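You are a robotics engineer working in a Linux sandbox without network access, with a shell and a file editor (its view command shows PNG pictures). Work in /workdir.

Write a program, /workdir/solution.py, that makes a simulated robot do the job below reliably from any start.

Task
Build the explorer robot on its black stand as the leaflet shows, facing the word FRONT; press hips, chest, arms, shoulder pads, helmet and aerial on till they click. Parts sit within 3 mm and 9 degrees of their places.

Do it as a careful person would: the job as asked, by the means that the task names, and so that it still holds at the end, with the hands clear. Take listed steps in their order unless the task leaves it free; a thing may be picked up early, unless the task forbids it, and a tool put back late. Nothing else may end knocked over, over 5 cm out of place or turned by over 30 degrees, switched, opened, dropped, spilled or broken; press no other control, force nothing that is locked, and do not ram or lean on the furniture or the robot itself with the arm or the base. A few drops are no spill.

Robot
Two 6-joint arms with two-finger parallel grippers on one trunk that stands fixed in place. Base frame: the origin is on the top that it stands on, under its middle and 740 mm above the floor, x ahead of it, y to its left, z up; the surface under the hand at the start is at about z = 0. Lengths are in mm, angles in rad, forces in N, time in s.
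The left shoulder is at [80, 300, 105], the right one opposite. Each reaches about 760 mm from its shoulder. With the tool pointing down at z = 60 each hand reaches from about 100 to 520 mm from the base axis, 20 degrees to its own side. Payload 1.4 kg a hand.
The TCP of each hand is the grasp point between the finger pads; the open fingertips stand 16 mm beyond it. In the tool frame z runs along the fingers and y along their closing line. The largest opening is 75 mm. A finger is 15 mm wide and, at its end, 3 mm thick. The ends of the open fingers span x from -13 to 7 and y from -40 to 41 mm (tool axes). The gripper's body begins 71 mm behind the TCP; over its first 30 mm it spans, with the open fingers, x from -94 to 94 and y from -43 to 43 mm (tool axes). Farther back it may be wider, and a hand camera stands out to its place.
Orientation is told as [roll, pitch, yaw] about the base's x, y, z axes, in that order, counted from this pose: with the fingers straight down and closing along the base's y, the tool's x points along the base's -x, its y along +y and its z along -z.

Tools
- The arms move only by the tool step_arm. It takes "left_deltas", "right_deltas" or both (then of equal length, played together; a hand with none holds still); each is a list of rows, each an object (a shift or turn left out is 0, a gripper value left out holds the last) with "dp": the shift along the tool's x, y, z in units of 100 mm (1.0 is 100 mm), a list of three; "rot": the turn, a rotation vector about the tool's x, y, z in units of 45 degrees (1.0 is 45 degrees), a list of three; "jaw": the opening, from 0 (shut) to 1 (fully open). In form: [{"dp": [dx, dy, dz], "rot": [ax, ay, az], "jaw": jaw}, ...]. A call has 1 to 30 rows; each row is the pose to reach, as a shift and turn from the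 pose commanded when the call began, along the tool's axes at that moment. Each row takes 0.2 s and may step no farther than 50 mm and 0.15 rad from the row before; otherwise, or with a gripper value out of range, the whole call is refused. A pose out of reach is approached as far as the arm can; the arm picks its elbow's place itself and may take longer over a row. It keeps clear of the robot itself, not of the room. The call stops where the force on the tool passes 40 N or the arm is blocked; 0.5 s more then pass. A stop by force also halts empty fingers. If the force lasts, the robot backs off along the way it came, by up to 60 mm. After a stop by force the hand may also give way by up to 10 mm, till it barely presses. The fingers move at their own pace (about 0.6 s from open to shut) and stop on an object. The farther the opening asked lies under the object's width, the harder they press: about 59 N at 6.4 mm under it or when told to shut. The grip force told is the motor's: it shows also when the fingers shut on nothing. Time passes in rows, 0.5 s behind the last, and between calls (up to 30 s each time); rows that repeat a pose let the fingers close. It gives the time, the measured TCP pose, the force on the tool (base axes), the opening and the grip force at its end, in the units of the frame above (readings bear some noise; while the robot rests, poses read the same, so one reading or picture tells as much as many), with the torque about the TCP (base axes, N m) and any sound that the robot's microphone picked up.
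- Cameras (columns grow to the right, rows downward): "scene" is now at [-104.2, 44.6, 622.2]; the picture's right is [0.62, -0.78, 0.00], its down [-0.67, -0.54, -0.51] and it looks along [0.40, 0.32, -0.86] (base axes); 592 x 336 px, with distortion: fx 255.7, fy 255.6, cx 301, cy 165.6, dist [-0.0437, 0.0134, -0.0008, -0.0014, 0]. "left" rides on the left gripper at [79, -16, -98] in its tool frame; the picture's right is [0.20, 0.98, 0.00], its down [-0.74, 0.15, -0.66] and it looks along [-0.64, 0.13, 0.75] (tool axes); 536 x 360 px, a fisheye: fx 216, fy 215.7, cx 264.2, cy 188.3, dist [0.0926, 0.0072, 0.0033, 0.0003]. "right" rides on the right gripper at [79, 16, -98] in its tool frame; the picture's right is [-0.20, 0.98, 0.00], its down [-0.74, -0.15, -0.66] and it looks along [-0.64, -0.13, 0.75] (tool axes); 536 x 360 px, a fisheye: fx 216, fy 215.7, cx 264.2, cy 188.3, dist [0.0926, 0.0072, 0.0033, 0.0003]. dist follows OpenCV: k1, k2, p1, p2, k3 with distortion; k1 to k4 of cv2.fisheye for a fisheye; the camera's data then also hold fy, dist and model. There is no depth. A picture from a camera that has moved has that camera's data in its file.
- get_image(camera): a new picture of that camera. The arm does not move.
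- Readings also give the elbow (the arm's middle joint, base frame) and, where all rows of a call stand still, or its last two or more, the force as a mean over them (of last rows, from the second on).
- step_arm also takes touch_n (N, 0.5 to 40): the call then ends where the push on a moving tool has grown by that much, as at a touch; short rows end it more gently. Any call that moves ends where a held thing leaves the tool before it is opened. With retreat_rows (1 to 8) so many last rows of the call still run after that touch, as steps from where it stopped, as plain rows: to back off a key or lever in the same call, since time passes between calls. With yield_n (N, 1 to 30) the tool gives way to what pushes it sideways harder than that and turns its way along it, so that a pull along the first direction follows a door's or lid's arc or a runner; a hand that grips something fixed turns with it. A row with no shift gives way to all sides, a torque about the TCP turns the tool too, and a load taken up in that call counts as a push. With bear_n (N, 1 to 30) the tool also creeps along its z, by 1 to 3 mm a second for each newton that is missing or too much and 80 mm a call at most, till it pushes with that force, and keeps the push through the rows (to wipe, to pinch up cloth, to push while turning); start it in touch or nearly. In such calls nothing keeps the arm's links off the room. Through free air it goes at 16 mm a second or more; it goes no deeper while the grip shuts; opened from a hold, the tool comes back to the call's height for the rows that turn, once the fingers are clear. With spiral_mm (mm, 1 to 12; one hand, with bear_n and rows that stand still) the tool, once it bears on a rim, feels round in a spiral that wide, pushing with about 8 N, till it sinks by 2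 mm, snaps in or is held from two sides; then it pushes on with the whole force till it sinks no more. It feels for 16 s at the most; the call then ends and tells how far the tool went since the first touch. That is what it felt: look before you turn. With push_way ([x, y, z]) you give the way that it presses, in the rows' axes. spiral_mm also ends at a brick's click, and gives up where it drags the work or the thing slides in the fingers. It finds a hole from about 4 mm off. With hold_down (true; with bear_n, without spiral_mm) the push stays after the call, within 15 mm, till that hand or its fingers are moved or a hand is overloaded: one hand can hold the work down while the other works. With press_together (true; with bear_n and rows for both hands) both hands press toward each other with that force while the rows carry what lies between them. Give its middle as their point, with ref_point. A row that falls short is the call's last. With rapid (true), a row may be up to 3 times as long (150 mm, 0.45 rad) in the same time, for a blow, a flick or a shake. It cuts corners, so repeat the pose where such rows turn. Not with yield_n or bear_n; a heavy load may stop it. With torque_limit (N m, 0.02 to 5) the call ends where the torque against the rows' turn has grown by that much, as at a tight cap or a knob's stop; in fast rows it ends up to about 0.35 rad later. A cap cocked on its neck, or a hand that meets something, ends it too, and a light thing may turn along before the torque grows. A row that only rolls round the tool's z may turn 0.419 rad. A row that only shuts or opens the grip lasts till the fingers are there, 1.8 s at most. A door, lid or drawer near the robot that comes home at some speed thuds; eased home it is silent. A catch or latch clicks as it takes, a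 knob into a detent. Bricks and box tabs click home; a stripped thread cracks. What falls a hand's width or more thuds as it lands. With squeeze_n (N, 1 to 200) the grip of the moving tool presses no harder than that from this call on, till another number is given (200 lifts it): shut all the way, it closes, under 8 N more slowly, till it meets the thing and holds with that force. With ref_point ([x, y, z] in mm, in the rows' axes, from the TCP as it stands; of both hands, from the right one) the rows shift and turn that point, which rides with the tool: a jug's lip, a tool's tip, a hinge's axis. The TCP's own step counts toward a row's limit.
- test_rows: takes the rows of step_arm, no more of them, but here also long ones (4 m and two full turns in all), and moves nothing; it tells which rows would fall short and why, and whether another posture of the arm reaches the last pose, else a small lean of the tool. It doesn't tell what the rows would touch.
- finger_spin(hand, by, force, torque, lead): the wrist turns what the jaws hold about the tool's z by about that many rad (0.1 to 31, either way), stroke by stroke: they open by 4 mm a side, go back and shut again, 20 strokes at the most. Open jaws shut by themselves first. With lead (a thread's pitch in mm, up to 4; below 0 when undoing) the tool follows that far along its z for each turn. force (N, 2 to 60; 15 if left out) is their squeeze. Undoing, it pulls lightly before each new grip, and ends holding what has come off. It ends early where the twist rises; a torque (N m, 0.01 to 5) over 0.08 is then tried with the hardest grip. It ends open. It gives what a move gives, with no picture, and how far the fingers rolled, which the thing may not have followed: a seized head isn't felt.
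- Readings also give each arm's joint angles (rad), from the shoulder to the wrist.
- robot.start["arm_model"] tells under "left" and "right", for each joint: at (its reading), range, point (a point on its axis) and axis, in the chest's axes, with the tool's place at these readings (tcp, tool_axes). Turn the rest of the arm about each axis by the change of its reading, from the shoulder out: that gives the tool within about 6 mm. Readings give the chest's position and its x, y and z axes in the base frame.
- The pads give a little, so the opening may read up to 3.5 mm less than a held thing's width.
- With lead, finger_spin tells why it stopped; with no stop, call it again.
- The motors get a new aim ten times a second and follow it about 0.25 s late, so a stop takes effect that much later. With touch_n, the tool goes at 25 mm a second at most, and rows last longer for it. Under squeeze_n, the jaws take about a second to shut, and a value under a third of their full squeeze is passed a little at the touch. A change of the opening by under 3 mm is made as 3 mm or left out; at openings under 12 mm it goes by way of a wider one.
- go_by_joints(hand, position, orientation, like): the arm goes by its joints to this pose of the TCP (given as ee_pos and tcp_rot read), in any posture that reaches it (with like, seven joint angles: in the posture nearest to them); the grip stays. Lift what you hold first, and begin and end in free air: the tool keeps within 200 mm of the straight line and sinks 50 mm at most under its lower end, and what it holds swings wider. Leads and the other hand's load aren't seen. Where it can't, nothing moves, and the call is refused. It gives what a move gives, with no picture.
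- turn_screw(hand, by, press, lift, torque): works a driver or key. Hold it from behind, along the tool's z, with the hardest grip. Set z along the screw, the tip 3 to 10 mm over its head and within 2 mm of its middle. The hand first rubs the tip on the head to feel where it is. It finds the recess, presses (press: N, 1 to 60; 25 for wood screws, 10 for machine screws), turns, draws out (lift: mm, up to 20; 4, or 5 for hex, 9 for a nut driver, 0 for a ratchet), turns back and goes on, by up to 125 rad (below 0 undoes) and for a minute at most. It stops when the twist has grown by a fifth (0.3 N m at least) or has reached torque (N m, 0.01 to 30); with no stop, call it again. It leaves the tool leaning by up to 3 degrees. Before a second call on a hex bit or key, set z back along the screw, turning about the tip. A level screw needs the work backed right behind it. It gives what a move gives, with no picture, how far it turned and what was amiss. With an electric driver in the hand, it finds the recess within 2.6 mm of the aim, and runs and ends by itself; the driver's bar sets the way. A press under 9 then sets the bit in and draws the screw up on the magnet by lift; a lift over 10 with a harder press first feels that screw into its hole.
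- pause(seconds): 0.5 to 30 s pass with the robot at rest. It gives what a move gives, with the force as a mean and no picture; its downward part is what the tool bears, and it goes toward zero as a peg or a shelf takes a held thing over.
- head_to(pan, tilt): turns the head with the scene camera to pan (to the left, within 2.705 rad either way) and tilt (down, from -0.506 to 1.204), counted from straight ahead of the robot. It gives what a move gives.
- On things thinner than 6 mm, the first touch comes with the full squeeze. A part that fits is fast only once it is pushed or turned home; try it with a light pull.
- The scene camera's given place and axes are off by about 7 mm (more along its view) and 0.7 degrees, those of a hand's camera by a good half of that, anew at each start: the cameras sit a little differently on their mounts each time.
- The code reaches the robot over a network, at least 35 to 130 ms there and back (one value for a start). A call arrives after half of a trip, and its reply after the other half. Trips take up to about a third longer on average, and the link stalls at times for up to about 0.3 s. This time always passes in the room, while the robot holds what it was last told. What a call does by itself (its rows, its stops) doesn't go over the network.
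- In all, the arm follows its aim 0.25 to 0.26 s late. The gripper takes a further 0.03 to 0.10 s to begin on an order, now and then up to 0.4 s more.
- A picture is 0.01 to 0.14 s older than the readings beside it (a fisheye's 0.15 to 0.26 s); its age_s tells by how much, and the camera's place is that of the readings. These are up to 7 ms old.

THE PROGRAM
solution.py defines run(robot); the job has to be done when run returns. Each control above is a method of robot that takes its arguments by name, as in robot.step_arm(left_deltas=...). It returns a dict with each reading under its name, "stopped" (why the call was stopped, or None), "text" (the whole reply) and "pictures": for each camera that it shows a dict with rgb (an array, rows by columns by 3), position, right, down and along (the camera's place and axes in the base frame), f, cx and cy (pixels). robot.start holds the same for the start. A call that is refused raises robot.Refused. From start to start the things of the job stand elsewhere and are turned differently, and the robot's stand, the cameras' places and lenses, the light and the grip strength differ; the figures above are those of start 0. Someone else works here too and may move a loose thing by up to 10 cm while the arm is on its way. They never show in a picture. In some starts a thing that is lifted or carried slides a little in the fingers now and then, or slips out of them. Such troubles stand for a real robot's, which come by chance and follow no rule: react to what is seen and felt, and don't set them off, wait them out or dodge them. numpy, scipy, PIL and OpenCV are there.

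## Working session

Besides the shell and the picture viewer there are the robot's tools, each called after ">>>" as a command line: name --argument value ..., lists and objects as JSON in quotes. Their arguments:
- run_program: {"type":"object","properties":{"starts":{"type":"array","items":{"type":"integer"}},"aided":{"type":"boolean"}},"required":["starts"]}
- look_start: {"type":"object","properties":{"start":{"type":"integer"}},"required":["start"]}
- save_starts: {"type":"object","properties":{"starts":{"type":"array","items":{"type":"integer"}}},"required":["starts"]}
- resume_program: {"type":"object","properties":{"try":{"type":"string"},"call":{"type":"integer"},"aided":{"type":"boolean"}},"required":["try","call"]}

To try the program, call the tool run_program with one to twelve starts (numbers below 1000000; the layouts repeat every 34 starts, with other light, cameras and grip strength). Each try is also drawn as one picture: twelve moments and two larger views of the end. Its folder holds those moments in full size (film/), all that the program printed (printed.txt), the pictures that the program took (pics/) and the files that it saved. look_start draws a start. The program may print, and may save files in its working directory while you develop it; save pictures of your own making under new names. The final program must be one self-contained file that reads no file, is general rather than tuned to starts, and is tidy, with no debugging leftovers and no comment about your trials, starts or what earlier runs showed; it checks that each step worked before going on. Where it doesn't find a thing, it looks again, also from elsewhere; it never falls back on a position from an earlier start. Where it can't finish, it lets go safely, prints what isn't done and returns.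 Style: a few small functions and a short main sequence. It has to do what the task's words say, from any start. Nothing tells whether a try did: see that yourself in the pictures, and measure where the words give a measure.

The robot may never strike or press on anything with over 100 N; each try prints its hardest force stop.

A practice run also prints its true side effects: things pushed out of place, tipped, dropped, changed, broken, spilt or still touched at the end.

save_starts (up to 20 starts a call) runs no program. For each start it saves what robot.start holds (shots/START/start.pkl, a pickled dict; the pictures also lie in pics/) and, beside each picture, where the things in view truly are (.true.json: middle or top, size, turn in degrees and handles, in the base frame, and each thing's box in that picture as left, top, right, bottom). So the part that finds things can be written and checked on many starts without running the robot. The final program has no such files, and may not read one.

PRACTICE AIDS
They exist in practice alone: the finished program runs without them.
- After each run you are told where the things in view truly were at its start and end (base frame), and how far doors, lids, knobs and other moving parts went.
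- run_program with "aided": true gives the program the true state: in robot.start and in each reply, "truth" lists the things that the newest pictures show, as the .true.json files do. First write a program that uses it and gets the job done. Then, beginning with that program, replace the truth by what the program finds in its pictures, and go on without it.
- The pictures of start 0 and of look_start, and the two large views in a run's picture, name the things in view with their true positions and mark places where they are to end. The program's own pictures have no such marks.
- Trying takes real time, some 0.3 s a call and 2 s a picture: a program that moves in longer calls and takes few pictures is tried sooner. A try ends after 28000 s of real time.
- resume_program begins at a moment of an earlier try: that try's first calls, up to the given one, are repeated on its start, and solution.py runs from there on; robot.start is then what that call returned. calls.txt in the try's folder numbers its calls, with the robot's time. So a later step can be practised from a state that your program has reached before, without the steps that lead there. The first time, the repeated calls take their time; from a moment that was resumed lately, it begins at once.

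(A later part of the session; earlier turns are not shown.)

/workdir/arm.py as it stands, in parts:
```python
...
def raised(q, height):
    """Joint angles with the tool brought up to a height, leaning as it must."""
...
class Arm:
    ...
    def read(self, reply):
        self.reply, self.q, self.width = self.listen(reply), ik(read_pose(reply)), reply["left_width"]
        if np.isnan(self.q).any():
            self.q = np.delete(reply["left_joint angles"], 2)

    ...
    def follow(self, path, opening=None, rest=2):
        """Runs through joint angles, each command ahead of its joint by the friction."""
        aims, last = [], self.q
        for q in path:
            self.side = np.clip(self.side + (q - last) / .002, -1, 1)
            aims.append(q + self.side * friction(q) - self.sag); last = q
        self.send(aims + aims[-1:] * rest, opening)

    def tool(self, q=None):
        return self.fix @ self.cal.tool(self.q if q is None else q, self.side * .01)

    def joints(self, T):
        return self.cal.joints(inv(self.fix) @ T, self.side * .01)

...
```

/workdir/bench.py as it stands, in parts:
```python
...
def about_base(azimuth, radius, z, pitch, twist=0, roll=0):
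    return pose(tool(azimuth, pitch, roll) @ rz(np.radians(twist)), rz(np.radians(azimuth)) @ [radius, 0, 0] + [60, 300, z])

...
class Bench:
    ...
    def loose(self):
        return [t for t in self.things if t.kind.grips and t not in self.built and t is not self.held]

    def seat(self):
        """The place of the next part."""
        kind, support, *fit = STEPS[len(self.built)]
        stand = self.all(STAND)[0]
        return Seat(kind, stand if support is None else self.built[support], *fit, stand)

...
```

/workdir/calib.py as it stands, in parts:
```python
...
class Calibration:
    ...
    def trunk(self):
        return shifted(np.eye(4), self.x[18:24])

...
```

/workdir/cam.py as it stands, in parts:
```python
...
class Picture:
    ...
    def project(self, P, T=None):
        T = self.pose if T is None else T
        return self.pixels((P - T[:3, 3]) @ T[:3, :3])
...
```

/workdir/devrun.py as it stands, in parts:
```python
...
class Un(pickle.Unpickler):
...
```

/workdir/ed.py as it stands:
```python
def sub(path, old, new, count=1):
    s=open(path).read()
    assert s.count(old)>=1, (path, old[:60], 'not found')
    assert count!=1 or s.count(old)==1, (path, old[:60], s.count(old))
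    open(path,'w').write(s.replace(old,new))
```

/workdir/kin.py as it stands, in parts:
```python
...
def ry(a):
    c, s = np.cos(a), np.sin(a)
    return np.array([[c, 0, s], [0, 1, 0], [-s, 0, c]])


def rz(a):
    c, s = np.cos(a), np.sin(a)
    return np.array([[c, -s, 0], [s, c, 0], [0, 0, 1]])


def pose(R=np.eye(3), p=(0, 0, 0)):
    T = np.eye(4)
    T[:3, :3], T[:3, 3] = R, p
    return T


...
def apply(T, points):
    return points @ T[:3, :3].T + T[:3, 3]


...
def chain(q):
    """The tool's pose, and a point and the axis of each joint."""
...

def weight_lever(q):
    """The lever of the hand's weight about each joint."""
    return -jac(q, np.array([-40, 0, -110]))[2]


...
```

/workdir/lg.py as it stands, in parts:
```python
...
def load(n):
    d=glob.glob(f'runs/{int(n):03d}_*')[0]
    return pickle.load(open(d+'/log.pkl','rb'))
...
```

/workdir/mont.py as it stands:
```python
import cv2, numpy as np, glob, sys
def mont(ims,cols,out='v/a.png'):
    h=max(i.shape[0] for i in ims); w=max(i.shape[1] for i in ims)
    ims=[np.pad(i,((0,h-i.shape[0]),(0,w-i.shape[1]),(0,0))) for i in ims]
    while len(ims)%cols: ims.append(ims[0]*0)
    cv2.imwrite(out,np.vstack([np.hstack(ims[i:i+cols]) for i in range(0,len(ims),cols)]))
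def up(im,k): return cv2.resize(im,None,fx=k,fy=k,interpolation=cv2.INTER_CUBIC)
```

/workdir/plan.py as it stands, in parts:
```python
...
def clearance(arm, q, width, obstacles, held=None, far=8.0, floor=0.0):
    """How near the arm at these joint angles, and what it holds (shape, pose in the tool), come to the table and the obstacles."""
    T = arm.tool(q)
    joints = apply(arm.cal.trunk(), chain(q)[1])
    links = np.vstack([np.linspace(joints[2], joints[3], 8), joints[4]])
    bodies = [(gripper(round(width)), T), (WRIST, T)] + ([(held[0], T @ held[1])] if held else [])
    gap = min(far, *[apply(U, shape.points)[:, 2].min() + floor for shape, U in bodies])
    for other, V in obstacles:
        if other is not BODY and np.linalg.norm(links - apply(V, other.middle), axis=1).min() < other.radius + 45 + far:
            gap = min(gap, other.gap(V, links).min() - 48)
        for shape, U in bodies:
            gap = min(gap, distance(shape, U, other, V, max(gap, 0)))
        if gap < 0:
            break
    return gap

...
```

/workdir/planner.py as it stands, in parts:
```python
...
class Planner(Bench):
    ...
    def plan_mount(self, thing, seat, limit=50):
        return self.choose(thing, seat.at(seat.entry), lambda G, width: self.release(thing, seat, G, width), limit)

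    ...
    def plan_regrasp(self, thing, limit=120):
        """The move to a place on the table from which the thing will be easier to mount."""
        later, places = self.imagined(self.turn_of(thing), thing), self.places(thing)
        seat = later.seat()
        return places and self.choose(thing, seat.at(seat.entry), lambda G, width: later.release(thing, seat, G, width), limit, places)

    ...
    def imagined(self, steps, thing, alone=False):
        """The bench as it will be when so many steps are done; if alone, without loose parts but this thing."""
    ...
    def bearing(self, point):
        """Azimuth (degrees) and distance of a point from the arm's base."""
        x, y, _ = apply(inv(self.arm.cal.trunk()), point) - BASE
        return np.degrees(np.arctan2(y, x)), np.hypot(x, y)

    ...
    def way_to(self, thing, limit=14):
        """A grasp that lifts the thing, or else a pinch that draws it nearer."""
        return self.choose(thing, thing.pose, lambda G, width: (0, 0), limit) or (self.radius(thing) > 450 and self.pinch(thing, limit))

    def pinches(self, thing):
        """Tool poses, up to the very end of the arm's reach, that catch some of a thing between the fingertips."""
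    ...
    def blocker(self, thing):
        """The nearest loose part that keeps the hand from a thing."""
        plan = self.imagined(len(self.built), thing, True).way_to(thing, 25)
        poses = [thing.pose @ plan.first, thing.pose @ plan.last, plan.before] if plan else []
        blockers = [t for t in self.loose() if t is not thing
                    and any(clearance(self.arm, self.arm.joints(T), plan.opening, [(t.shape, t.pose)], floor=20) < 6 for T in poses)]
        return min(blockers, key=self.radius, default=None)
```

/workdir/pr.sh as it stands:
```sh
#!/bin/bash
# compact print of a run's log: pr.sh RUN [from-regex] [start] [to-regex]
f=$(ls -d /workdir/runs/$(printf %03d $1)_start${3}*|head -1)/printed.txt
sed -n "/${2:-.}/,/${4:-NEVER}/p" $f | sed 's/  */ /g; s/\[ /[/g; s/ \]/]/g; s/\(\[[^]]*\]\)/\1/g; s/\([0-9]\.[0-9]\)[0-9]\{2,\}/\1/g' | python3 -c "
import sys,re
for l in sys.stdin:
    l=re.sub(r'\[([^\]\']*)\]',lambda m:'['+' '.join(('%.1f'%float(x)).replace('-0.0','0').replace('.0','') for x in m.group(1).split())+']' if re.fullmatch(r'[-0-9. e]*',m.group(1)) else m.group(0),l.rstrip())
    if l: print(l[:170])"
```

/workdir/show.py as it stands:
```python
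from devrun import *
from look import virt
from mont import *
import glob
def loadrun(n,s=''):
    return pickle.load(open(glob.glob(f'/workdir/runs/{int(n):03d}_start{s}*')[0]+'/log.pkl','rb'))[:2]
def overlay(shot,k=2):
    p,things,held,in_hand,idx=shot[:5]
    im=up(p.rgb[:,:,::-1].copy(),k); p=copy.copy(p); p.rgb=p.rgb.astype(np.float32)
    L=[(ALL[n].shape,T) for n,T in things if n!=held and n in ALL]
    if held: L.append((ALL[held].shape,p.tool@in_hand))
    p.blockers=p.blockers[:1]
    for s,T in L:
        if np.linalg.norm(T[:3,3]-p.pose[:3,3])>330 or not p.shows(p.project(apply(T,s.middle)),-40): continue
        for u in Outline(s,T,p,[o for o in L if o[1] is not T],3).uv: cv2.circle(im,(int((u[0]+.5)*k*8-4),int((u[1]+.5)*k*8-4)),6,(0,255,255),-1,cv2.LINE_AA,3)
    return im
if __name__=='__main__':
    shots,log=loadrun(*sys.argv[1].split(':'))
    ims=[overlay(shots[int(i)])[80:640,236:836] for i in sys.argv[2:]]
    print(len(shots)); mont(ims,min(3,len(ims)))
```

```bash
cd /workdir; cat > st.py <<'E'
from show import *
def state(run,start,step):
    u=Un(open(f'/workdir/runs/{run:03d}_start{start}/state{step}.pkl','rb')); u.robot=None; job=CUR['job']=u.load(); job.arm.shunned=[]; return job
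def listing(job):
    for t in job.things:
        if t not in job.built: print('  ',t.kind.name,t.pose[:3,3].round(0),'up',t.pose[2,:3].round(1),'yaw %d'%np.degrees(np.arctan2(t.pose[1,0],t.pose[0,0])),'az/r %d %d'%job.bearing(t.middle))
lean=lambda T:round(np.degrees(np.arctan2(-T[2,0],-T[2,2])))
def tellplan(p,T=None): print(p and ('cost %.1f w %d'%(p.cost,p.width),p.goal is not None and p.goal[:3,3].round(),p.first[:3,3].round()))
E
python - <<'E'
from st import *
job=state(33,0,17); listing(job); t=job.all(AERIAL)[0]; seat=job.seat()
tellplan(job.plan_mount(t,seat,50)); tellplan(job.way_to(t)); tellplan(job.way_to(t,25)); tellplan(job.plan_regrasp(t)); print(job.blocker(t))
for s in (6,7,8,9):
    j=state(33,0,s); t=j.all(AERIAL)[0]; print(s,t.pose[:3,3].round()); tellplan(j.way_to(t,10)); tellplan(j.way_to(t,25)); tellplan(j.imagined(s+1,t,True).way_to(t,10))
job=state(33,1,15); listing(job); t=[t for t in job.loose() if t.kind is TANK][0]; seat=job.seat()
tellplan(job.plan_mount(t,seat,50)); tellplan(job.way_to(t)); tellplan(job.way_to(t,25)); tellplan(job.plan_regrasp(t)); print(job.blocker(t))
E
./pr.sh 33 "^8 " 0 "^9 " | head -24;  ./pr.sh 33 "^14 " 1 "^15 " | head -30
```

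```text
   stand [431. 236.   0.] up [ 0. -0.  1.] yaw -137 az/r -9 362
   leaflet [604.  83.   0.] up [ 0. -0.  1.] yaw -140 az/r -20 579
   rack [208. -44.   0.] up [-0.  0.  1.] yaw 41 az/r -66 380
   lantern [187. -20.   4.] up [0. 0. 1.] yaw -139 az/r -68 351
   flag [231. -66.   4.] up [-0.1  0.   1. ] yaw -134 az/r -67 416
   aerial [772. 286.   0.] up [-0.  0.  1.] yaw -139 az/r 0 698
None
None
None
None
None
6 [774. 296.   0.]
None
None
None
7 [793. 286.   0.]
None
None
None
8 [772. 286.   0.]
None
None
None
9 [772. 286.   0.]
None
None
None
   stand [429. 256.   0.] up [ 0. -0.  1.] yaw -134 az/r -6 374
   leaflet [594.  61.   0.] up [-0. -0.  1.] yaw -130 az/r -24 592
   rack [224. -37.   0.] up [-0.  0.  1.] yaw 45 az/r -63 377
   lantern [200. -15.   4.] up [ 0. -0.  1.] yaw -122 az/r -65 348
   flag [248. -62.   4.] up [-0.  0.  1.] yaw -134 az/r -64 414
   helmet [364. 514.   0.] up [-0. -0.  1.] yaw -121 az/r 34 375
   aerial [381. 414.   0.] up [0. 0. 1.] yaw 20 az/r 18 345
   tank [515. 139.   8.] up [-0.8  0.6 -0. ] yaw -35 az/r -22 481
None
None
None
None
None
8 chest (call 319) wall 518 cpu 152
 plan 1.2 w 38 lean 36.0
 seen chest 0.14 [0 -0.1 0 0 0 0.1]
 gripped -0.9 share 0.19 in hand [-0.4 0.1 2.2 -0.8 -0.2 -0.8]
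 S 0.22 0.4 [0.1 -0.1 -0.5] at [1.1 -2.8 18.6] rot [-0.7 -0.7 0.2]
 S 0.22 0.39 [0.1 0 0] at [2 -2.5 2.9] rot [0.2 -0.2 0.1]
 miss [3.7 -2.1 0.6] 9
 S 0.23 0.4 [-0.2 0 -0.1] at [1.5 -2.2 3.2] rot [0.2 0 0.1]
 miss [3.8 -1.6 0.2] 5
 S 0.23 0.4 [0 0.1 0.1] at [1.3 -1.8 3.2] rot [0.2 -0.1 0.1]
 miss [3.7 -1.1 0.3] 6
 engaged [2 -2.7 -0.1] [-1.7 1 2.7]
 coaxed [0 0 0] [1.7 -2.7 1.1] [-0.8 0.2 -0.3]
 S 0.22 0.39 [0.1 -0.2 0] at [3.1 -4.8 17.4] rot [-1.3 -0.8 0.1]
 S 0.24 0.4 [0 0.1 0.1] at [1.9 -2.7 2.7] rot [0.4 0.1 -0.1]
 miss [3.6 -2.3 0.5] 8
 S 0.24 0.39 [0 0.2 0.2] at [2.2 -3.7 2.8] rot [0.1 0.1 -0.1]
 miss [3.8 -3.3 0.2] 6
 S 0.24 0.38 [-0.1 -0.1 0.3] at [2.3 -3.3 2.9] rot [0 0.1 -0.1]
 miss [3.9 -3 0.5] 5
 engaged [2.6 -3.6 -0.3] [-1.8 0.7 3]
 coaxed [0 0 0] [2.2 -3.7 0.5] [-0.5 0.5 0.2]
 S 0.24 0.39 [0.1 -0.1 -0.2] at [3.4 -5.9 17.1] rot [-1.3 -0.5 -0.2]
 S 0.25 0.41 [-0.1 -0.2 -0.4] at [-0.1 -0.6 4.7] rot [0.4 0.7 -0.1]
14 tank (call 786) wall 1155 cpu 265
 plan 1.8 w 16 lean 36.0
 seen tank 0.22 [-1 0.7 0 0 0 -1.8]
 gripped -1.4 share 0.15 in hand [1.9 -0.3 0.5 -0.6 0 -0.8]
 SLID 0.15 0.27 [2.7 -1.7 -0.9 -1.3 -1.3 0]
 S 0.27 0.36 [-0.4 0.2 0.1] at [0.5 2.9 19.6] rot [1.6 -0.2 -0.1]
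 S 0.21 0.32 [-0.1 -0.2 0.1] at [0.6 -1.2 4.4] rot [0.6 0 0.1]
 miss [4.6 0.1 -0.4] 0
 engaged [-0.5 -0.1 -1.5] [-0.8 -0.1 1.9]
 coaxed [0 0 0] [-1 -1.5 -0.6] [-1.2 -0.3 0]
 S 0.25 0.37 [-0.5 0 -0.8] at [-0.7 -1.5 18.8] rot [-0.6 -0.7 0.1]
 S 0.21 0.3 [0 -0.1 -0.2] at [0.5 -2.3 4.3] rot [0.1 0 0]
 miss [4.9 -0.7 -1.2] 0
 S 0.21 0.27 [-0.1 0 -0.3] at [2.4 -1.2 5.2] rot [0.6 -0.2 -0.2]
 miss [5.3 -0.8 1.1] 9
 S 0.2 0.14 [0.1 0.1 -0.4] at [0.6 -1.7 5.8] rot [0.6 -0.2 -0.1]
 miss [6.1 0.1 -0.7] 5
 engaged [0.3 -0.4 -1.4] [-1.2 -0.2 1.1]
 coaxed [0 0 0] [-0.6 -1.8 -0.4] [-2.5 -1.1 -2.1]
 S 0.25 0.4 [-0.1 0.2 0.4] at [0.7 -1.2 17.6] rot [-0.2 -0.5 -0.1]
 S 0.21 0.3 [0.1 -0.1 -0.1] at [-0.4 -0.6 4.1] rot [0.3 0.1 0.1]
 miss [4.5 -0.3 -1] 0
 SLID 0.2 0.26 [1.2 -0.8 -1.1 2.8 2.8 0]
 S 0.26 0.29 [0.1 0.2 -0.3] at [0.3 2 4.6] rot [-3.3 -0.3 -0.2]
 miss [4 1.3 1.4] 4
 S 0.26 0.27 [0.2 -0.2 0.4] at [0.2 -0.2 4.1] rot [-3.9 -0.1 0.1]
 miss [4.4 -0.4 -0.3] 6
 engaged [-1.1 0.2 -2.4] [-2.7 -0.5 0.8]
 coaxed [0 0 0] [-0.7 -0.8 -1.7] [-0.8 0 -0.4]
 S 0.28 0.4 [0 0 0.1] at [-0.6 0.1 16.7] rot [-4.8 -0.7 0.1]
```

```bash
cd /workdir; ls runs/033_start3/film | head -20; ls runs/011_start0/pics | head -30; ls runs/011_start0/pics | wc -l; cat cam.py | head -60; cat mont.py
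```

```text
00_0s.png
01_81s.png
02_121s.png
03_199s.png
04_311s.png
05_480s.png
06_663s.png
07_913s.png
08_1124s.png
09_1384s.png
10_1617s.png
11_1960s.png
000_left.json
000_left.png
000_right.json
000_right.png
000_scene.json
000_scene.png
007_left.json
007_left.png
008_right.json
008_right.png
010_left.json
010_left.png
011_right.json
011_right.png
014_left.json
014_left.png
015_right.json
015_right.png
017_left.json
017_left.png
018_right.json
018_right.png
022_left.json
022_left.png
023_right.json
023_right.png
026_left.json
026_left.png
027_right.json
027_right.png
38
from kin import *
GRID = 20.0
class Picture:
    def __init__(self, data):
        self.rgb = data["rgb"].astype(np.float32)
        self.focal = np.array([data["f"], data["fy"]]); self.centre = np.array([data["cx"], data["cy"]])
        self.dist = np.array(data["dist"], float); self.fisheye = data["model"] == "fisheye"
        axes = np.array([data["right"], data["down"], data["along"]], float).T
        u, _, vt = np.linalg.svd(axes)
        self.told = pose(u @ vt, data["position"]); self.pose = self.told.copy()
    tints = own = info = None; blockers = ()
    def shows(self, uv, rim=3):
        return ((uv > rim) & (uv < np.array(self.rgb.shape[1::-1]) - 1 - rim)).all(-1)
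    def pixels(self, v):
        k = self.dist
        if self.fisheye:
            r = np.hypot(v[..., 0], v[..., 1]) + 1e-9
            a = np.arctan2(r, v[..., 2]); a2 = a * a
            n = v[..., :2] * (a * (1 + a2 * (k[0] + a2 * (k[1] + a2 * (k[2] + a2 * k[3])))) / r)[..., None]
        else:
            z = np.maximum(v[..., 2], 1e-3)
            x, y = v[..., 0] / z, v[..., 1] / z; r2 = np.minimum(x * x + y * y, 4)
            g = 1 + r2 * (k[0] + r2 * (k[1] + r2 * k[4]))
            n = np.stack([x * g + 2 * k[2] * x * y + k[3] * (r2 + 2 * x * x), y * g + k[2] * (r2 + 2 * y * y) + 2 * k[3] * x * y], -1)
        return n * self.focal + self.centre
    def project(self, P, T=None):
        T = self.pose if T is None else T
        return self.pixels((P - T[:3, 3]) @ T[:3, :3])
    def rays(self, uv):
        n = (np.asarray(uv, float) - self.centre) / self.focal; k = self.dist
        if self.fisheye:
            d = np.hypot(n[..., 0], n[..., 1]) + 1e-9; a = np.minimum(d, 1.5)
            for _ in range(5):
                a2 = a * a
                a = a - (a * (1 + a2 * (k[0] + a2 * (k[1] + a2 * (k[2] + a2 * k[3])))) - d) / (1 + a2 * (3 * k[0] + a2 * (5 * k[1] + a2 * (7 * k[2] + 9 * a2 * k[3]))))
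            return np.concatenate([n * (np.sin(a) / d)[..., None], np.cos(a)[..., None]], -1)
        v = np.concatenate([n, np.ones(n.shape[:-1] + (1,))], -1)
        for _ in range(8):
            v[..., :2] += (np.asarray(uv) - self.pixels(v)) / self.focal
        return v / np.linalg.norm(v, axis=-1, keepdims=True)
    def on_level(self, uv, z=0.0):
        d = self.rays(uv) @ self.pose[:3, :3].T
        return self.pose[:3, 3] + d * ((z - self.pose[2, 3]) / np.minimum(d[..., 2:], -1e-6))
def sample(im, uv):
    sh = uv.shape[:-1]
    m = np.ascontiguousarray(uv.reshape(-1, 1, 2) if len(sh) != 2 else uv, np.float32)
    return cv2.remap(im, m, None, cv2.INTER_LINEAR, borderMode=cv2.BORDER_REPLICATE).reshape(sh + im.shape[2:])
def matmask(pic):
    L = np.log(cv2.GaussianBlur(pic.rgb, (0, 0), 1.2) + 6)
    gr, bg = L[..., 1] - L[..., 0], L[..., 2] - L[..., 1]
    return ((gr > 0.16) & (bg > -0.45) & (bg < 0.03)).astype(np.uint8)
def ridges(pic):
    """unit rays of points on the grid lines and normals of planes through line and camera"""
    mask = cv2.erode(matmask(pic), np.ones((5, 5), np.uint8))
    g = np.log(cv2.GaussianBlur(pic.rgb @ np.float32([.3, .4, .3]), (0, 0), 1.1) + 6)
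    d = lambda im, x, y: cv2.Sobel(im, cv2.CV_32F, x, y, ksize=3) / (8 if x + y == 1 else 4)
    gx, gy, xx, yy, xy = d(g, 1, 0), d(g, 0, 1), d(g, 2, 0), d(g, 0, 2), d(g, 1, 1)
    a, b = (cv2.GaussianBlur(t, (0, 0), 0.7) for t in ((xx - yy) / 2, xy))
    lam = (xx + yy) / 2 - np.hypot(a, b)
    y, x = np.nonzero((mask > 0) & (lam < -0.004) & (np.hypot(a, b) > -0.3 * lam))
import cv2, numpy as np, glob, sys
def mont(ims,cols,out='v/a.png'):
    h=max(i.shape[0] for i in ims); w=max(i.shape[1] for i in ims)
    ims=[np.pad(i,((0,h-i.shape[0]),(0,w-i.shape[1]),(0,0))) for i in ims]
    while len(ims)%cols: ims.append(ims[0]*0)
    cv2.imwrite(out,np.vstack([np.hstack(ims[i:i+cols]) for i in range(0,len(ims),cols)]))
def up(im,k): return cv2.resize(im,None,fx=k,fy=k,interpolation=cv2.INTER_CUBIC)
```

```bash
cd /workdir; cat > solution.py <<'E'
import sys; sys.path.insert(0,'/workdir')
from devrun import *
def run(robot):
    arm=Arm(robot); out=[]
    R=tool(80,60); 
    robot.go_by_joints(hand='right',position=[300,-30,230],orientation=Rot.from_matrix(R@DOWN).as_euler('xyz').tolist())
    arm.follow([raised(arm.q,h) for h in (150,200)])
    for place in ((25,600,120,45),(10,420,200,30),(25,660,100,60,-90)):
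        arm.follow([ik(about_base(*place))]); robot.pause(seconds=1)
        out.append((arm.q,robot.get_image(camera='right')['pictures']['right'],robot.get_image(camera='scene')['pictures']['scene']))
    pickle.dump(out,open('side.pkl','wb'))
E
```

```text
(no output)
```

>>> run_program --starts '[0]' --aided true

```text
start 0: the program ran to its end; ended at 17 s after 15 calls; force stops 0; side effects: none; picture: runs/036_start0/film.png
truly, at the start (base frame, mm): purple boot middle [432.0, 398.0, 8.0], turned -150.0 degrees; white shin middle [371.0, 360.0, 22.0], turned -132.0 degrees; grey thigh middle [486.0, 357.0, 18.0], turned 178.0 degrees; purple boot middle [256.0, 282.0, 8.0], turned -158.0 degrees; white shin middle [322.0, 179.0, 22.0], turned -136.0 degrees; grey thigh middle [411.0, 103.0, 18.0], turned -113.0 degrees; black waist middle [532.0, 445.0, 8.0], turned -150.0 degrees; blue air tank middle [335.0, 97.0, 23.0], turned -137.0 degrees; blue air tank middle [266.0, 46.0, 23.0], turned -163.0 degrees; grey backpack middle [200.0, 112.0, 11.0], turned -136.0 degrees; flag middle [236.0, -78.0, 47.0], turned -135.0 degrees; yellow lantern middle [202.0, -21.0, 33.0], turned -135.0 degrees; white hip block middle [426.0, 515.0, 25.0], turned -114.0 degrees; purple chest middle [637.0, 381.0, 29.0], turned -147.0 degrees; white arm middle [512.0, 569.0, 38.0], turned -129.0 degrees; white arm middle [96.0, 132.0, 38.0], turned -163.0 degrees
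truly, at the end (base frame, mm): purple boot middle [432.0, 398.0, 8.0], turned -150.0 degrees; white shin middle [371.0, 360.0, 22.0], turned -132.0 degrees; grey thigh middle [486.0, 357.0, 18.0], turned 178.0 degrees; purple boot middle [256.0, 282.0, 8.0], turned -158.0 degrees; white shin middle [322.0, 179.0, 22.0], turned -136.0 degrees; grey thigh middle [411.0, 103.0, 18.0], turned -113.0 degrees; black waist middle [532.0, 445.0, 8.0], turned -150.0 degrees; blue air tank middle [335.0, 97.0, 23.0], turned -137.0 degrees; blue air tank middle [266.0, 46.0, 23.0], turned -163.0 degrees; grey backpack middle [200.0, 112.0, 11.0], turned -136.0 degrees; flag middle [236.0, -78.0, 47.0], turned -135.0 degrees; yellow lantern middle [202.0, -21.0, 33.0], turned -135.0 degrees; white hip block middle [426.0, 515.0, 25.0], turned -114.0 degrees; purple chest middle [637.0, 381.0, 29.0], turned -147.0 degrees; white arm middle [512.0, 569.0, 38.0], turned -129.0 degrees; white arm middle [96.0, 132.0, 38.0], turned -163.0 degrees
```

```bash
cd /workdir; cat > t43.py <<'E'
from show import *
out=pickle.load(open('runs/036_start0/side.pkl','rb')); ims=[]
for q,r,s in out:
    T,P,A=chain(q)
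    for d in (r,s):
        p=Picture(d); k=3; im=up(p.rgb[:,:,::-1].astype(np.uint8).copy(),k)
        def dot(X,c,r=3):
            for u in p.project(np.atleast_2d(X)): cv2.circle(im,(int(u[0]*k+1),int(u[1]*k+1)),r,c,-1)
        dot(P,(0,0,255),5); dot(T[:3,3],(255,0,255),4)
        F=rz(-q[0])@ry(q[1]+q[2]-np.pi/2)
        for z,c in ((60,(0,255,0)),(30,(0,255,255)),(0,(255,128,0)),(90,(0,255,255))): dot(P[2]+np.array([[x,0,z] for x in range(0,250,35)])@F.T,c,2)
        u=p.project(np.vstack([P[2:],T[:3,3]]))*k; c=(u.min(0)+u.max(0))/2; x0=int(np.clip(c[0]-400,0,im.shape[1]-800)); y0=int(np.clip(c[1]-230,0,im.shape[0]-460))
        ims.append(im[y0:y0+460,x0:x0+800])
mont(ims,2)
E
python t43.py
```

```text
(no output)
```

View /workdir/v/a.png

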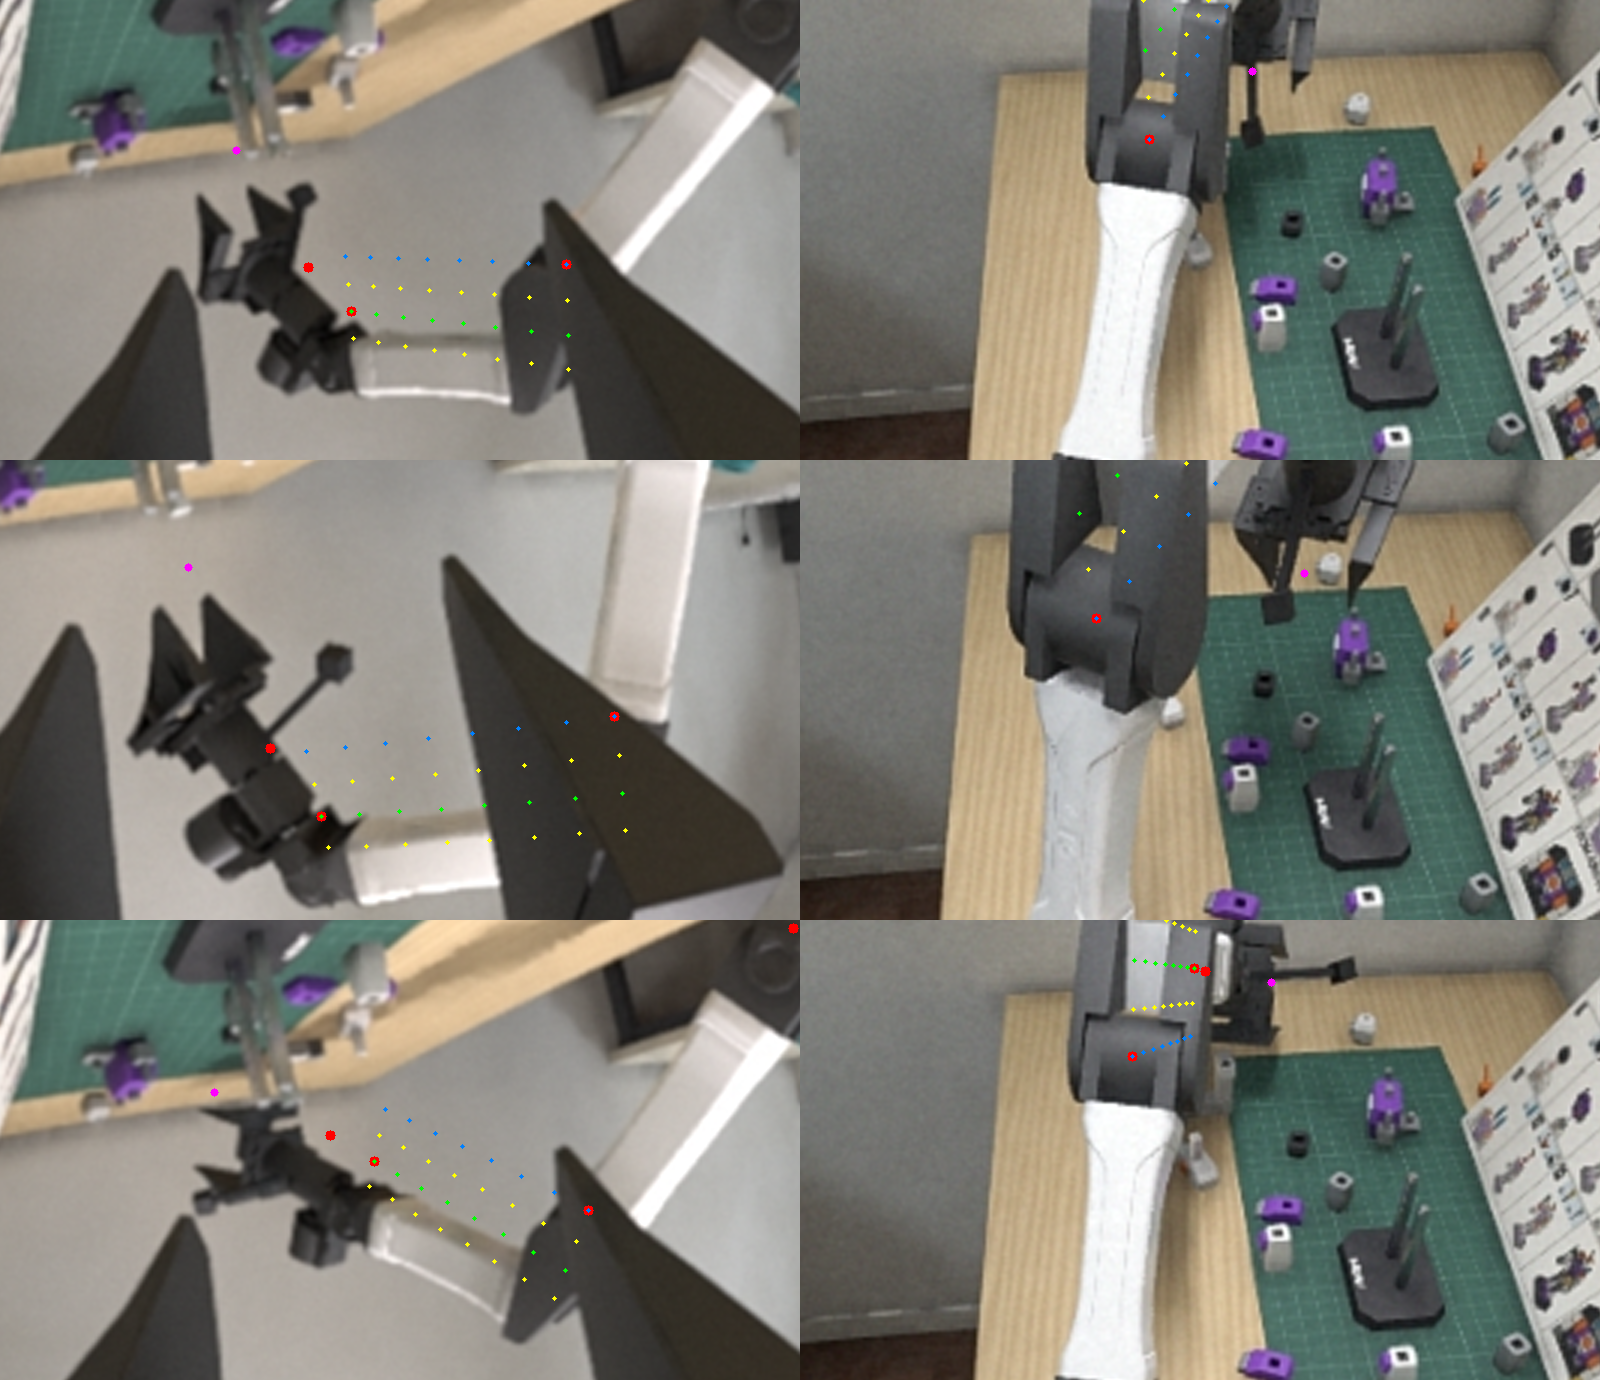

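```bash
cd /workdir; python - <<'E'
from ed import sub
sub('kin.py','''def weight_lever(q):''','''def links(q):
    """Middles and radii of balls that hold the elbow, the forearm and the wrist motors."""
    _, points, axes = chain(q)
    forearm = points[3] - np.outer(np.linspace(0, 245, 9), rz(-q[0]) @ ry(q[1] + q[2] - np.pi / 2) @ X)
    return np.vstack([forearm, points[2], points[4], points[4] + 58 * axes[4]]), np.array([42, 40, 38, 38, 38, 40, 45, 55, 58, 58, 42, 42])


def weight_lever(q):''')
sub('plan.py','''    joints = apply(arm.cal.trunk(), chain(q)[1])
    links = np.vstack([np.linspace(joints[2], joints[3], 8), joints[4]])
''','''    balls, radii = links(q)
    balls = apply(arm.cal.trunk(), balls)
''')
sub('plan.py','''np.linalg.norm(links - apply(V, other.middle), axis=1).min() < other.radius + 45 + far:
            gap = min(gap, other.gap(V, links).min() - 48)''','''(np.linalg.norm(balls - apply(V, other.middle), axis=1) - radii).min() < other.radius + far:
            gap = min(gap, (other.gap(V, balls) - radii).min())''')
E
python - <<'E'
from st import *
for s in (6,7,9):
    j=state(33,0,s); t=j.all(AERIAL)[0]; print(s,t.pose[:3,3].round(),j.bearing(t.middle)); tellplan(j.way_to(t,25))
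    P=j.pinches(t); print(len(P))
    for cost,T,w in P[:6]:
        q=j.arm.joints(T); print('  %.1f'%cost,'w %d'%w,'lean',lean(T),'tilt %.2f'%T[2,1],'tip z %d'%apply(T,[1,0,14.7])[2],'floor %.1f'%clearance(j.arm,q,w+20,[],far=30),[(o.kind.name,round(c)) for o in j.things if (c:=clearance(j.arm,q,w+20,[(o.shape,o.pose)],far=30,floor=99))<10])
E
```

```text
6 [774. 296.   0.] (np.float64(1.2962021080190942), np.float64(699.5622663981143))
None
843
  0.6 w 16 lean 62 tilt 0.00 tip z 8 floor -26.8 [('leaflet', -14), ('aerial', 2)]
  0.7 w 23 lean 65 tilt 0.00 tip z 14 floor -29.0 [('leaflet', -10), ('aerial', 4), ('chest', 8)]
  0.7 w 20 lean 53 tilt 0.00 tip z 7 floor -1.7 [('leaflet', -8), ('aerial', 4)]
  0.7 w 19 lean 53 tilt 0.00 tip z 7 floor -1.7 [('leaflet', -12), ('aerial', 5)]
  0.8 w 16 lean 65 tilt 0.00 tip z 7 floor -35.0 [('leaflet', -15), ('aerial', 2)]
  0.9 w 16 lean 53 tilt 0.00 tip z 7 floor -1.7 [('leaflet', -17), ('aerial', 6)]
7 [793. 286.   0.] (np.float64(0.5007667583293254), np.float64(719.061845397843))
None
619
  0.5 w 19 lean 59 tilt 0.00 tip z 8 floor -18.5 [('leaflet', -20), ('aerial', 5)]
  0.6 w 22 lean 59 tilt 0.00 tip z 11 floor -15.5 [('leaflet', -16), ('aerial', 6)]
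  0.6 w 16 lean 62 tilt 0.00 tip z 8 floor -26.8 [('leaflet', -19), ('aerial', 2)]
  0.7 w 16 lean 65 tilt 0.00 tip z 7 floor -35.0 [('leaflet', -21), ('aerial', 2)]
  0.8 w 24 lean 65 tilt 0.00 tip z 14 floor -29.0 [('leaflet', -16), ('aerial', 4)]
  0.9 w 17 lean 65 tilt 0.00 tip z 11 floor -32.0 [('leaflet', -19), ('aerial', 1)]
9 [772. 286.   0.] (np.float64(0.46344333574211527), np.float64(697.8500181344477))
None
890
  0.5 w 29 lean 65 tilt 0.00 tip z 17 floor -26.0 [('leaflet', -16), ('chest', 4), ('aerial', 4)]
  0.5 w 17 lean 62 tilt 0.00 tip z 8 floor -26.8 [('leaflet', -19), ('chest', -3), ('aerial', 1)]
  0.7 w 20 lean 53 tilt 0.00 tip z 7 floor -1.7 [('leaflet', -17), ('chest', 1), ('aerial', 5)]
  0.7 w 23 lean 53 tilt 0.00 tip z 7 floor -1.7 [('leaflet', -14), ('chest', 6), ('aerial', 4)]
  0.7 w 16 lean 65 tilt 0.00 tip z 7 floor -35.0 [('leaflet', -20), ('chest', -6), ('aerial', 1)]
  0.8 w 26 lean 65 tilt 0.00 tip z 14 floor -29.0 [('leaflet', -15), ('chest', 3), ('aerial', 4)]
```

```bash
cd /workdir; ./pr.sh 33 "^6 " 0 "^7 " | head -14; python - <<'E'
from st import *
shots,log=loadrun(33,0); last=None
for k,s in enumerate(shots):
    T=[T for n,T in s[1] if n=='aerial']
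    if T and (last is None or np.abs(T[0]-last).max()>.5): last=T[0]; print(k,s[4],last[:3,3],np.degrees(np.arctan2(last[1,0],last[0,0])),'cam',s[0].pose[:3,3].round())
print([t for t in json.load(open('runs/007_start0/truth.json')) if 'aerial' in t['name'] or 'stand' in t['name']])
E
```

```text
6 hips (call 159) wall 270 cpu 77
 plan 0.6 w 38 lean 32.0
 seen chest 0.14 [-0.4 -0.3 0 0 0 0.3]
 gripped -0.9 share 0.3 in hand [2.8 -0.1 1.8 -0.6 0.3 -0.7]
 seen chest 0.16 [1.4 -3.2 0 0 0 -0.2]
 pinch aerial 16.53 tilt -0.43 tip z 13.02 6.9 0.0 by 126.0
 gone? aerial 502.04
 gone? aerial 368.93
found 23 missing []
 plan 1.2 w 31.6 lean 28.0
 seen hips 0.13 [-0.1 -0.3 0 0 0 0.3]
 gripped -0.6 share 0.22 in hand [-0.8 -0.3 1.3 -0.1 0 0.2]
 S 0.3 0.38 [0.1 -0.4 0] at [1.1 -2.1 20.2] rot [-0.3 -0.5 0.1]
 S 0.33 0.38 [-0.1 -0.2 0.1] at [0.8 -0.9 4] rot [0.3 -0.1 0.1]
0 29 [773.799 295.614   0.3  ] -141.95680351651467 cam [200. 403.  94.]
39 185 [652.311 329.03    0.3  ] -141.95680351651464 cam [505. 287. 166.]
41 189 [792.822 285.864   0.3  ] -141.17235085570778 cam [386. 374. 105.]
67 271 [771.784 286.498   0.3  ] -139.15483418912874 cam [417. 351.  95.]
159 751 [771.239 286.784   0.3  ] -141.2422818932792 cam [246. 220. 311.]
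186 805 [771.784 286.618   0.3  ] -139.99196335633778 cam [229. 218. 320.]
[{'name': 'orange aerial', 'centre': [771.0, 325.0, 14.0], 'size': [48.0, 16.0, 28.0], 'yaw': -140.0, 'tilt': 0, 'foot_top_z': [0.0, 28.0]}, {'name': 'figure stand', 'centre': [429.0, 250.0, 62.0], 'size': [132.0, 96.0, 124.0], 'yaw': -135.0, 'tilt': 0, 'foot_top_z': [0.0, 124.0]}]
```

```bash
cd /workdir; cat > t35.py <<'E'
import sys,re,glob,collections,numpy as np
rows=collections.defaultdict(list)
for run in sys.argv[1:]:
  for f in sorted(glob.glob('/workdir/runs/%03d_start*/printed.txt'%int(run))):
    for blk in re.split(r'\n(?=\d+ [a-z ]+ \(call)','\n'+open(f).read())[1:]:
        name=' '.join(blk.split('(')[0].split()); eng=re.findall(r'  engaged \[(.*?)\]',blk)
        if not eng: continue
        co=len(re.findall('coaxed',blk)); last=re.findall(r'(?:  engaged|coaxed \[.*?\]) \[(.*?)\]',blk)[-1].split()
        rows[name].append('%d%s(%.0f,%.0f)'%(len(eng),'c'*(co==len(eng)),float(last[0]),float(last[1])))
for k,v in rows.items(): print('%-16s'%k,' '.join(v).replace('-0,','0,').replace('-0)','0)'))
E
python t35.py 33; ./pr.sh 33 "^17 " 5 "not home" | cut -c1-110;  ./pr.sh 33 "^12 " 3 "^13 " | grep -v "^ S" | head -30| cut -c1-110
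```

```text
0 boot           1(1,0) 1(-1,-1) 1(1,0) 1c(0,1)
1 boot           1(0,-1) 2c(0,1) 1(0,0) 1(0,0)
2 shin           1(0,1) 1(0,0) 3(-1,1) 1(1,1)
3 shin           1(1,0) 1(0,0) 1c(0,1) 1(0,0)
4 thigh          1(1,0) 1(0,0) 1c(0,0) 1(1,-1)
5 thigh          1(1,0) 1(-1,0) 1(0,0) 1(1,-1)
6 hips           1(0,0) 1(0,0) 1(0,0) 1(0,0)
7 waist          3(1,-1) 1c(0,-2) 1(1,-1) 2(2,-1)
8 chest          4(2,0) 1(1,-1) 1c(3,0) 4(3,0)
9 right arm      1(0,-1) 1(1,0) 1(-1,-1) 1c(0,0)
10 left arm      1(0,-1) 2(-1,-1) 1c(2,0) 1(-1,0)
11 shoulder pad  1c(1,0) 1(1,0) 1(1,0) 1(0,0)
12 shoulder pad  1c(4,-1) 4c(3,0) 8c(3,0) 1(0,0)
13 backpack      1(1,-1) 1(1,-1) 1(0,-2) 1(0,-1)
14 tank          1c(5,-6) 5(0,-1) 3(-1,1) 1(0,1)
15 tank          1(1,0) 2(1,-1) 1(1,0)
16 helmet        1(1,-1) 1(0,0) 1c(-1,-1)
17 aerial        5(-1,-1) 1(0,1)
18 flag          1(1,-1)
19 lantern       6(2,-3)
17 aerial (call 973) wall 1358 cpu 306
 plan 10.5 w 16 lean 52.0
 seen aerial 0.12 [4.6 2 0 0 0 6]
 gripped -0.4 share 0.12 in hand [-1.2 -0.2 1 -1.3 0 -1]
 S 0.13 0.19 [0.3 -0.6 0.5] at [-1.9 -2.3 19.5] rot [-0.1 -0.3 0.3]
 S 0.12 0.21 [0.3 0 -0.2] at [0.8 0.3 3.3] rot [0.8 -0.6 0]
 miss [3.6 1.5 0.9] 4
 S 0.13 0.22 [-0.7 0.6 -0.9] at [0 -1.3 3.2] rot [0.4 -0.5 0.3]
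 miss [3 0.3 -0.7] 4
 SLID 0.09 0.13 [0.9 0.7 1.8 0.5 -0.5 0]
 S 0.13 0.23 [0.6 -0.2 0.2] at [0.5 -0.9 4.8] rot [0.6 -0.2 -0.1]
 miss [4.9 1.1 0] 6
 engaged [0.1 0.5 -6.2] [-0.5 0.4 -0.2]
 down [0.8 1.1 1.2] [1.4 -1.2 1.1] rot [0.1 -0.1 0]
 press 44 [4.4 -0.5 -9] [-0.2 1.1 33.9] 7 0 rot [-0.6 -1.8 -0.1]
 mounted 0.02 [0 0 -10.9 0 0 2]
step 18: the aerial is not home
12 shoulder pad (call 564) wall 796 cpu 160
 plan 9.9 w 28 lean 40.0
 seen shoulder pad 0.18 [-0.5 -0.1 0 0 0 -0.8]
 gripped -1.0 share 0.24 in hand [1 0.2 0.6 -3 0.1 -3.8]
 miss [3.7 -0.8 -1.3] 0
 miss [3.9 -0.2 0.1] 2
 engaged [0.5 -0.7 -0.1] [-0.9 -0.1 2.9]
 coaxed [0 0 0] [0.1 -0.8 0.2] [-0.6 1.7 -0.8]
 miss [4.4 -1 -0.9] 0
 miss [4.8 0.5 0.7] 5
 miss [5.2 -0.2 -0.2] 7
 engaged [0.4 -0.6 -0.3] [-1.1 0.3 2.9]
 coaxed [0 0 0] [0.6 -0.3 0.3] [-1.2 0.6 -1]
 miss [5 -0.7 -1.8] 1
 miss [5 0 0.9] 5
 miss [5.7 -0.3 -0.4] 8
 engaged [-0.7 0 0] [-2.5 -0.3 2.5]
 coaxed [0 0 0] [-0.3 0.1 0.4] [0.2 0.7 -0.4]
 miss [2.4 -0.3 -1.5] 0
 miss [2.6 0.2 0.9] 6
 miss [3.1 -0.5 -0.9] 5
 engaged [2 0.3 -1.2] [-2 -0.4 2.2]
 coaxed [0 0 0] [3 -0.6 -4] [-0.1 1.2 -1.5]
 miss [4.8 -0.5 -0.1] 1
 engaged [-1.1 -1.8 0] [-3.2 -0.3 2.7]
 coaxed [0 0 0] [-0.1 -1.5 0.6] [0.1 0.8 -0.2]
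 miss [5.6 -0.6 -0.4] 4
 miss [5.7 0.1 -0.2] 4
 engaged [0.8 -1.8 -0.1] [-2 0.5 1.7]
 coaxed [0 0 0] [1.1 -1.6 0.2] [-0.6 -0.7 0.9]
```

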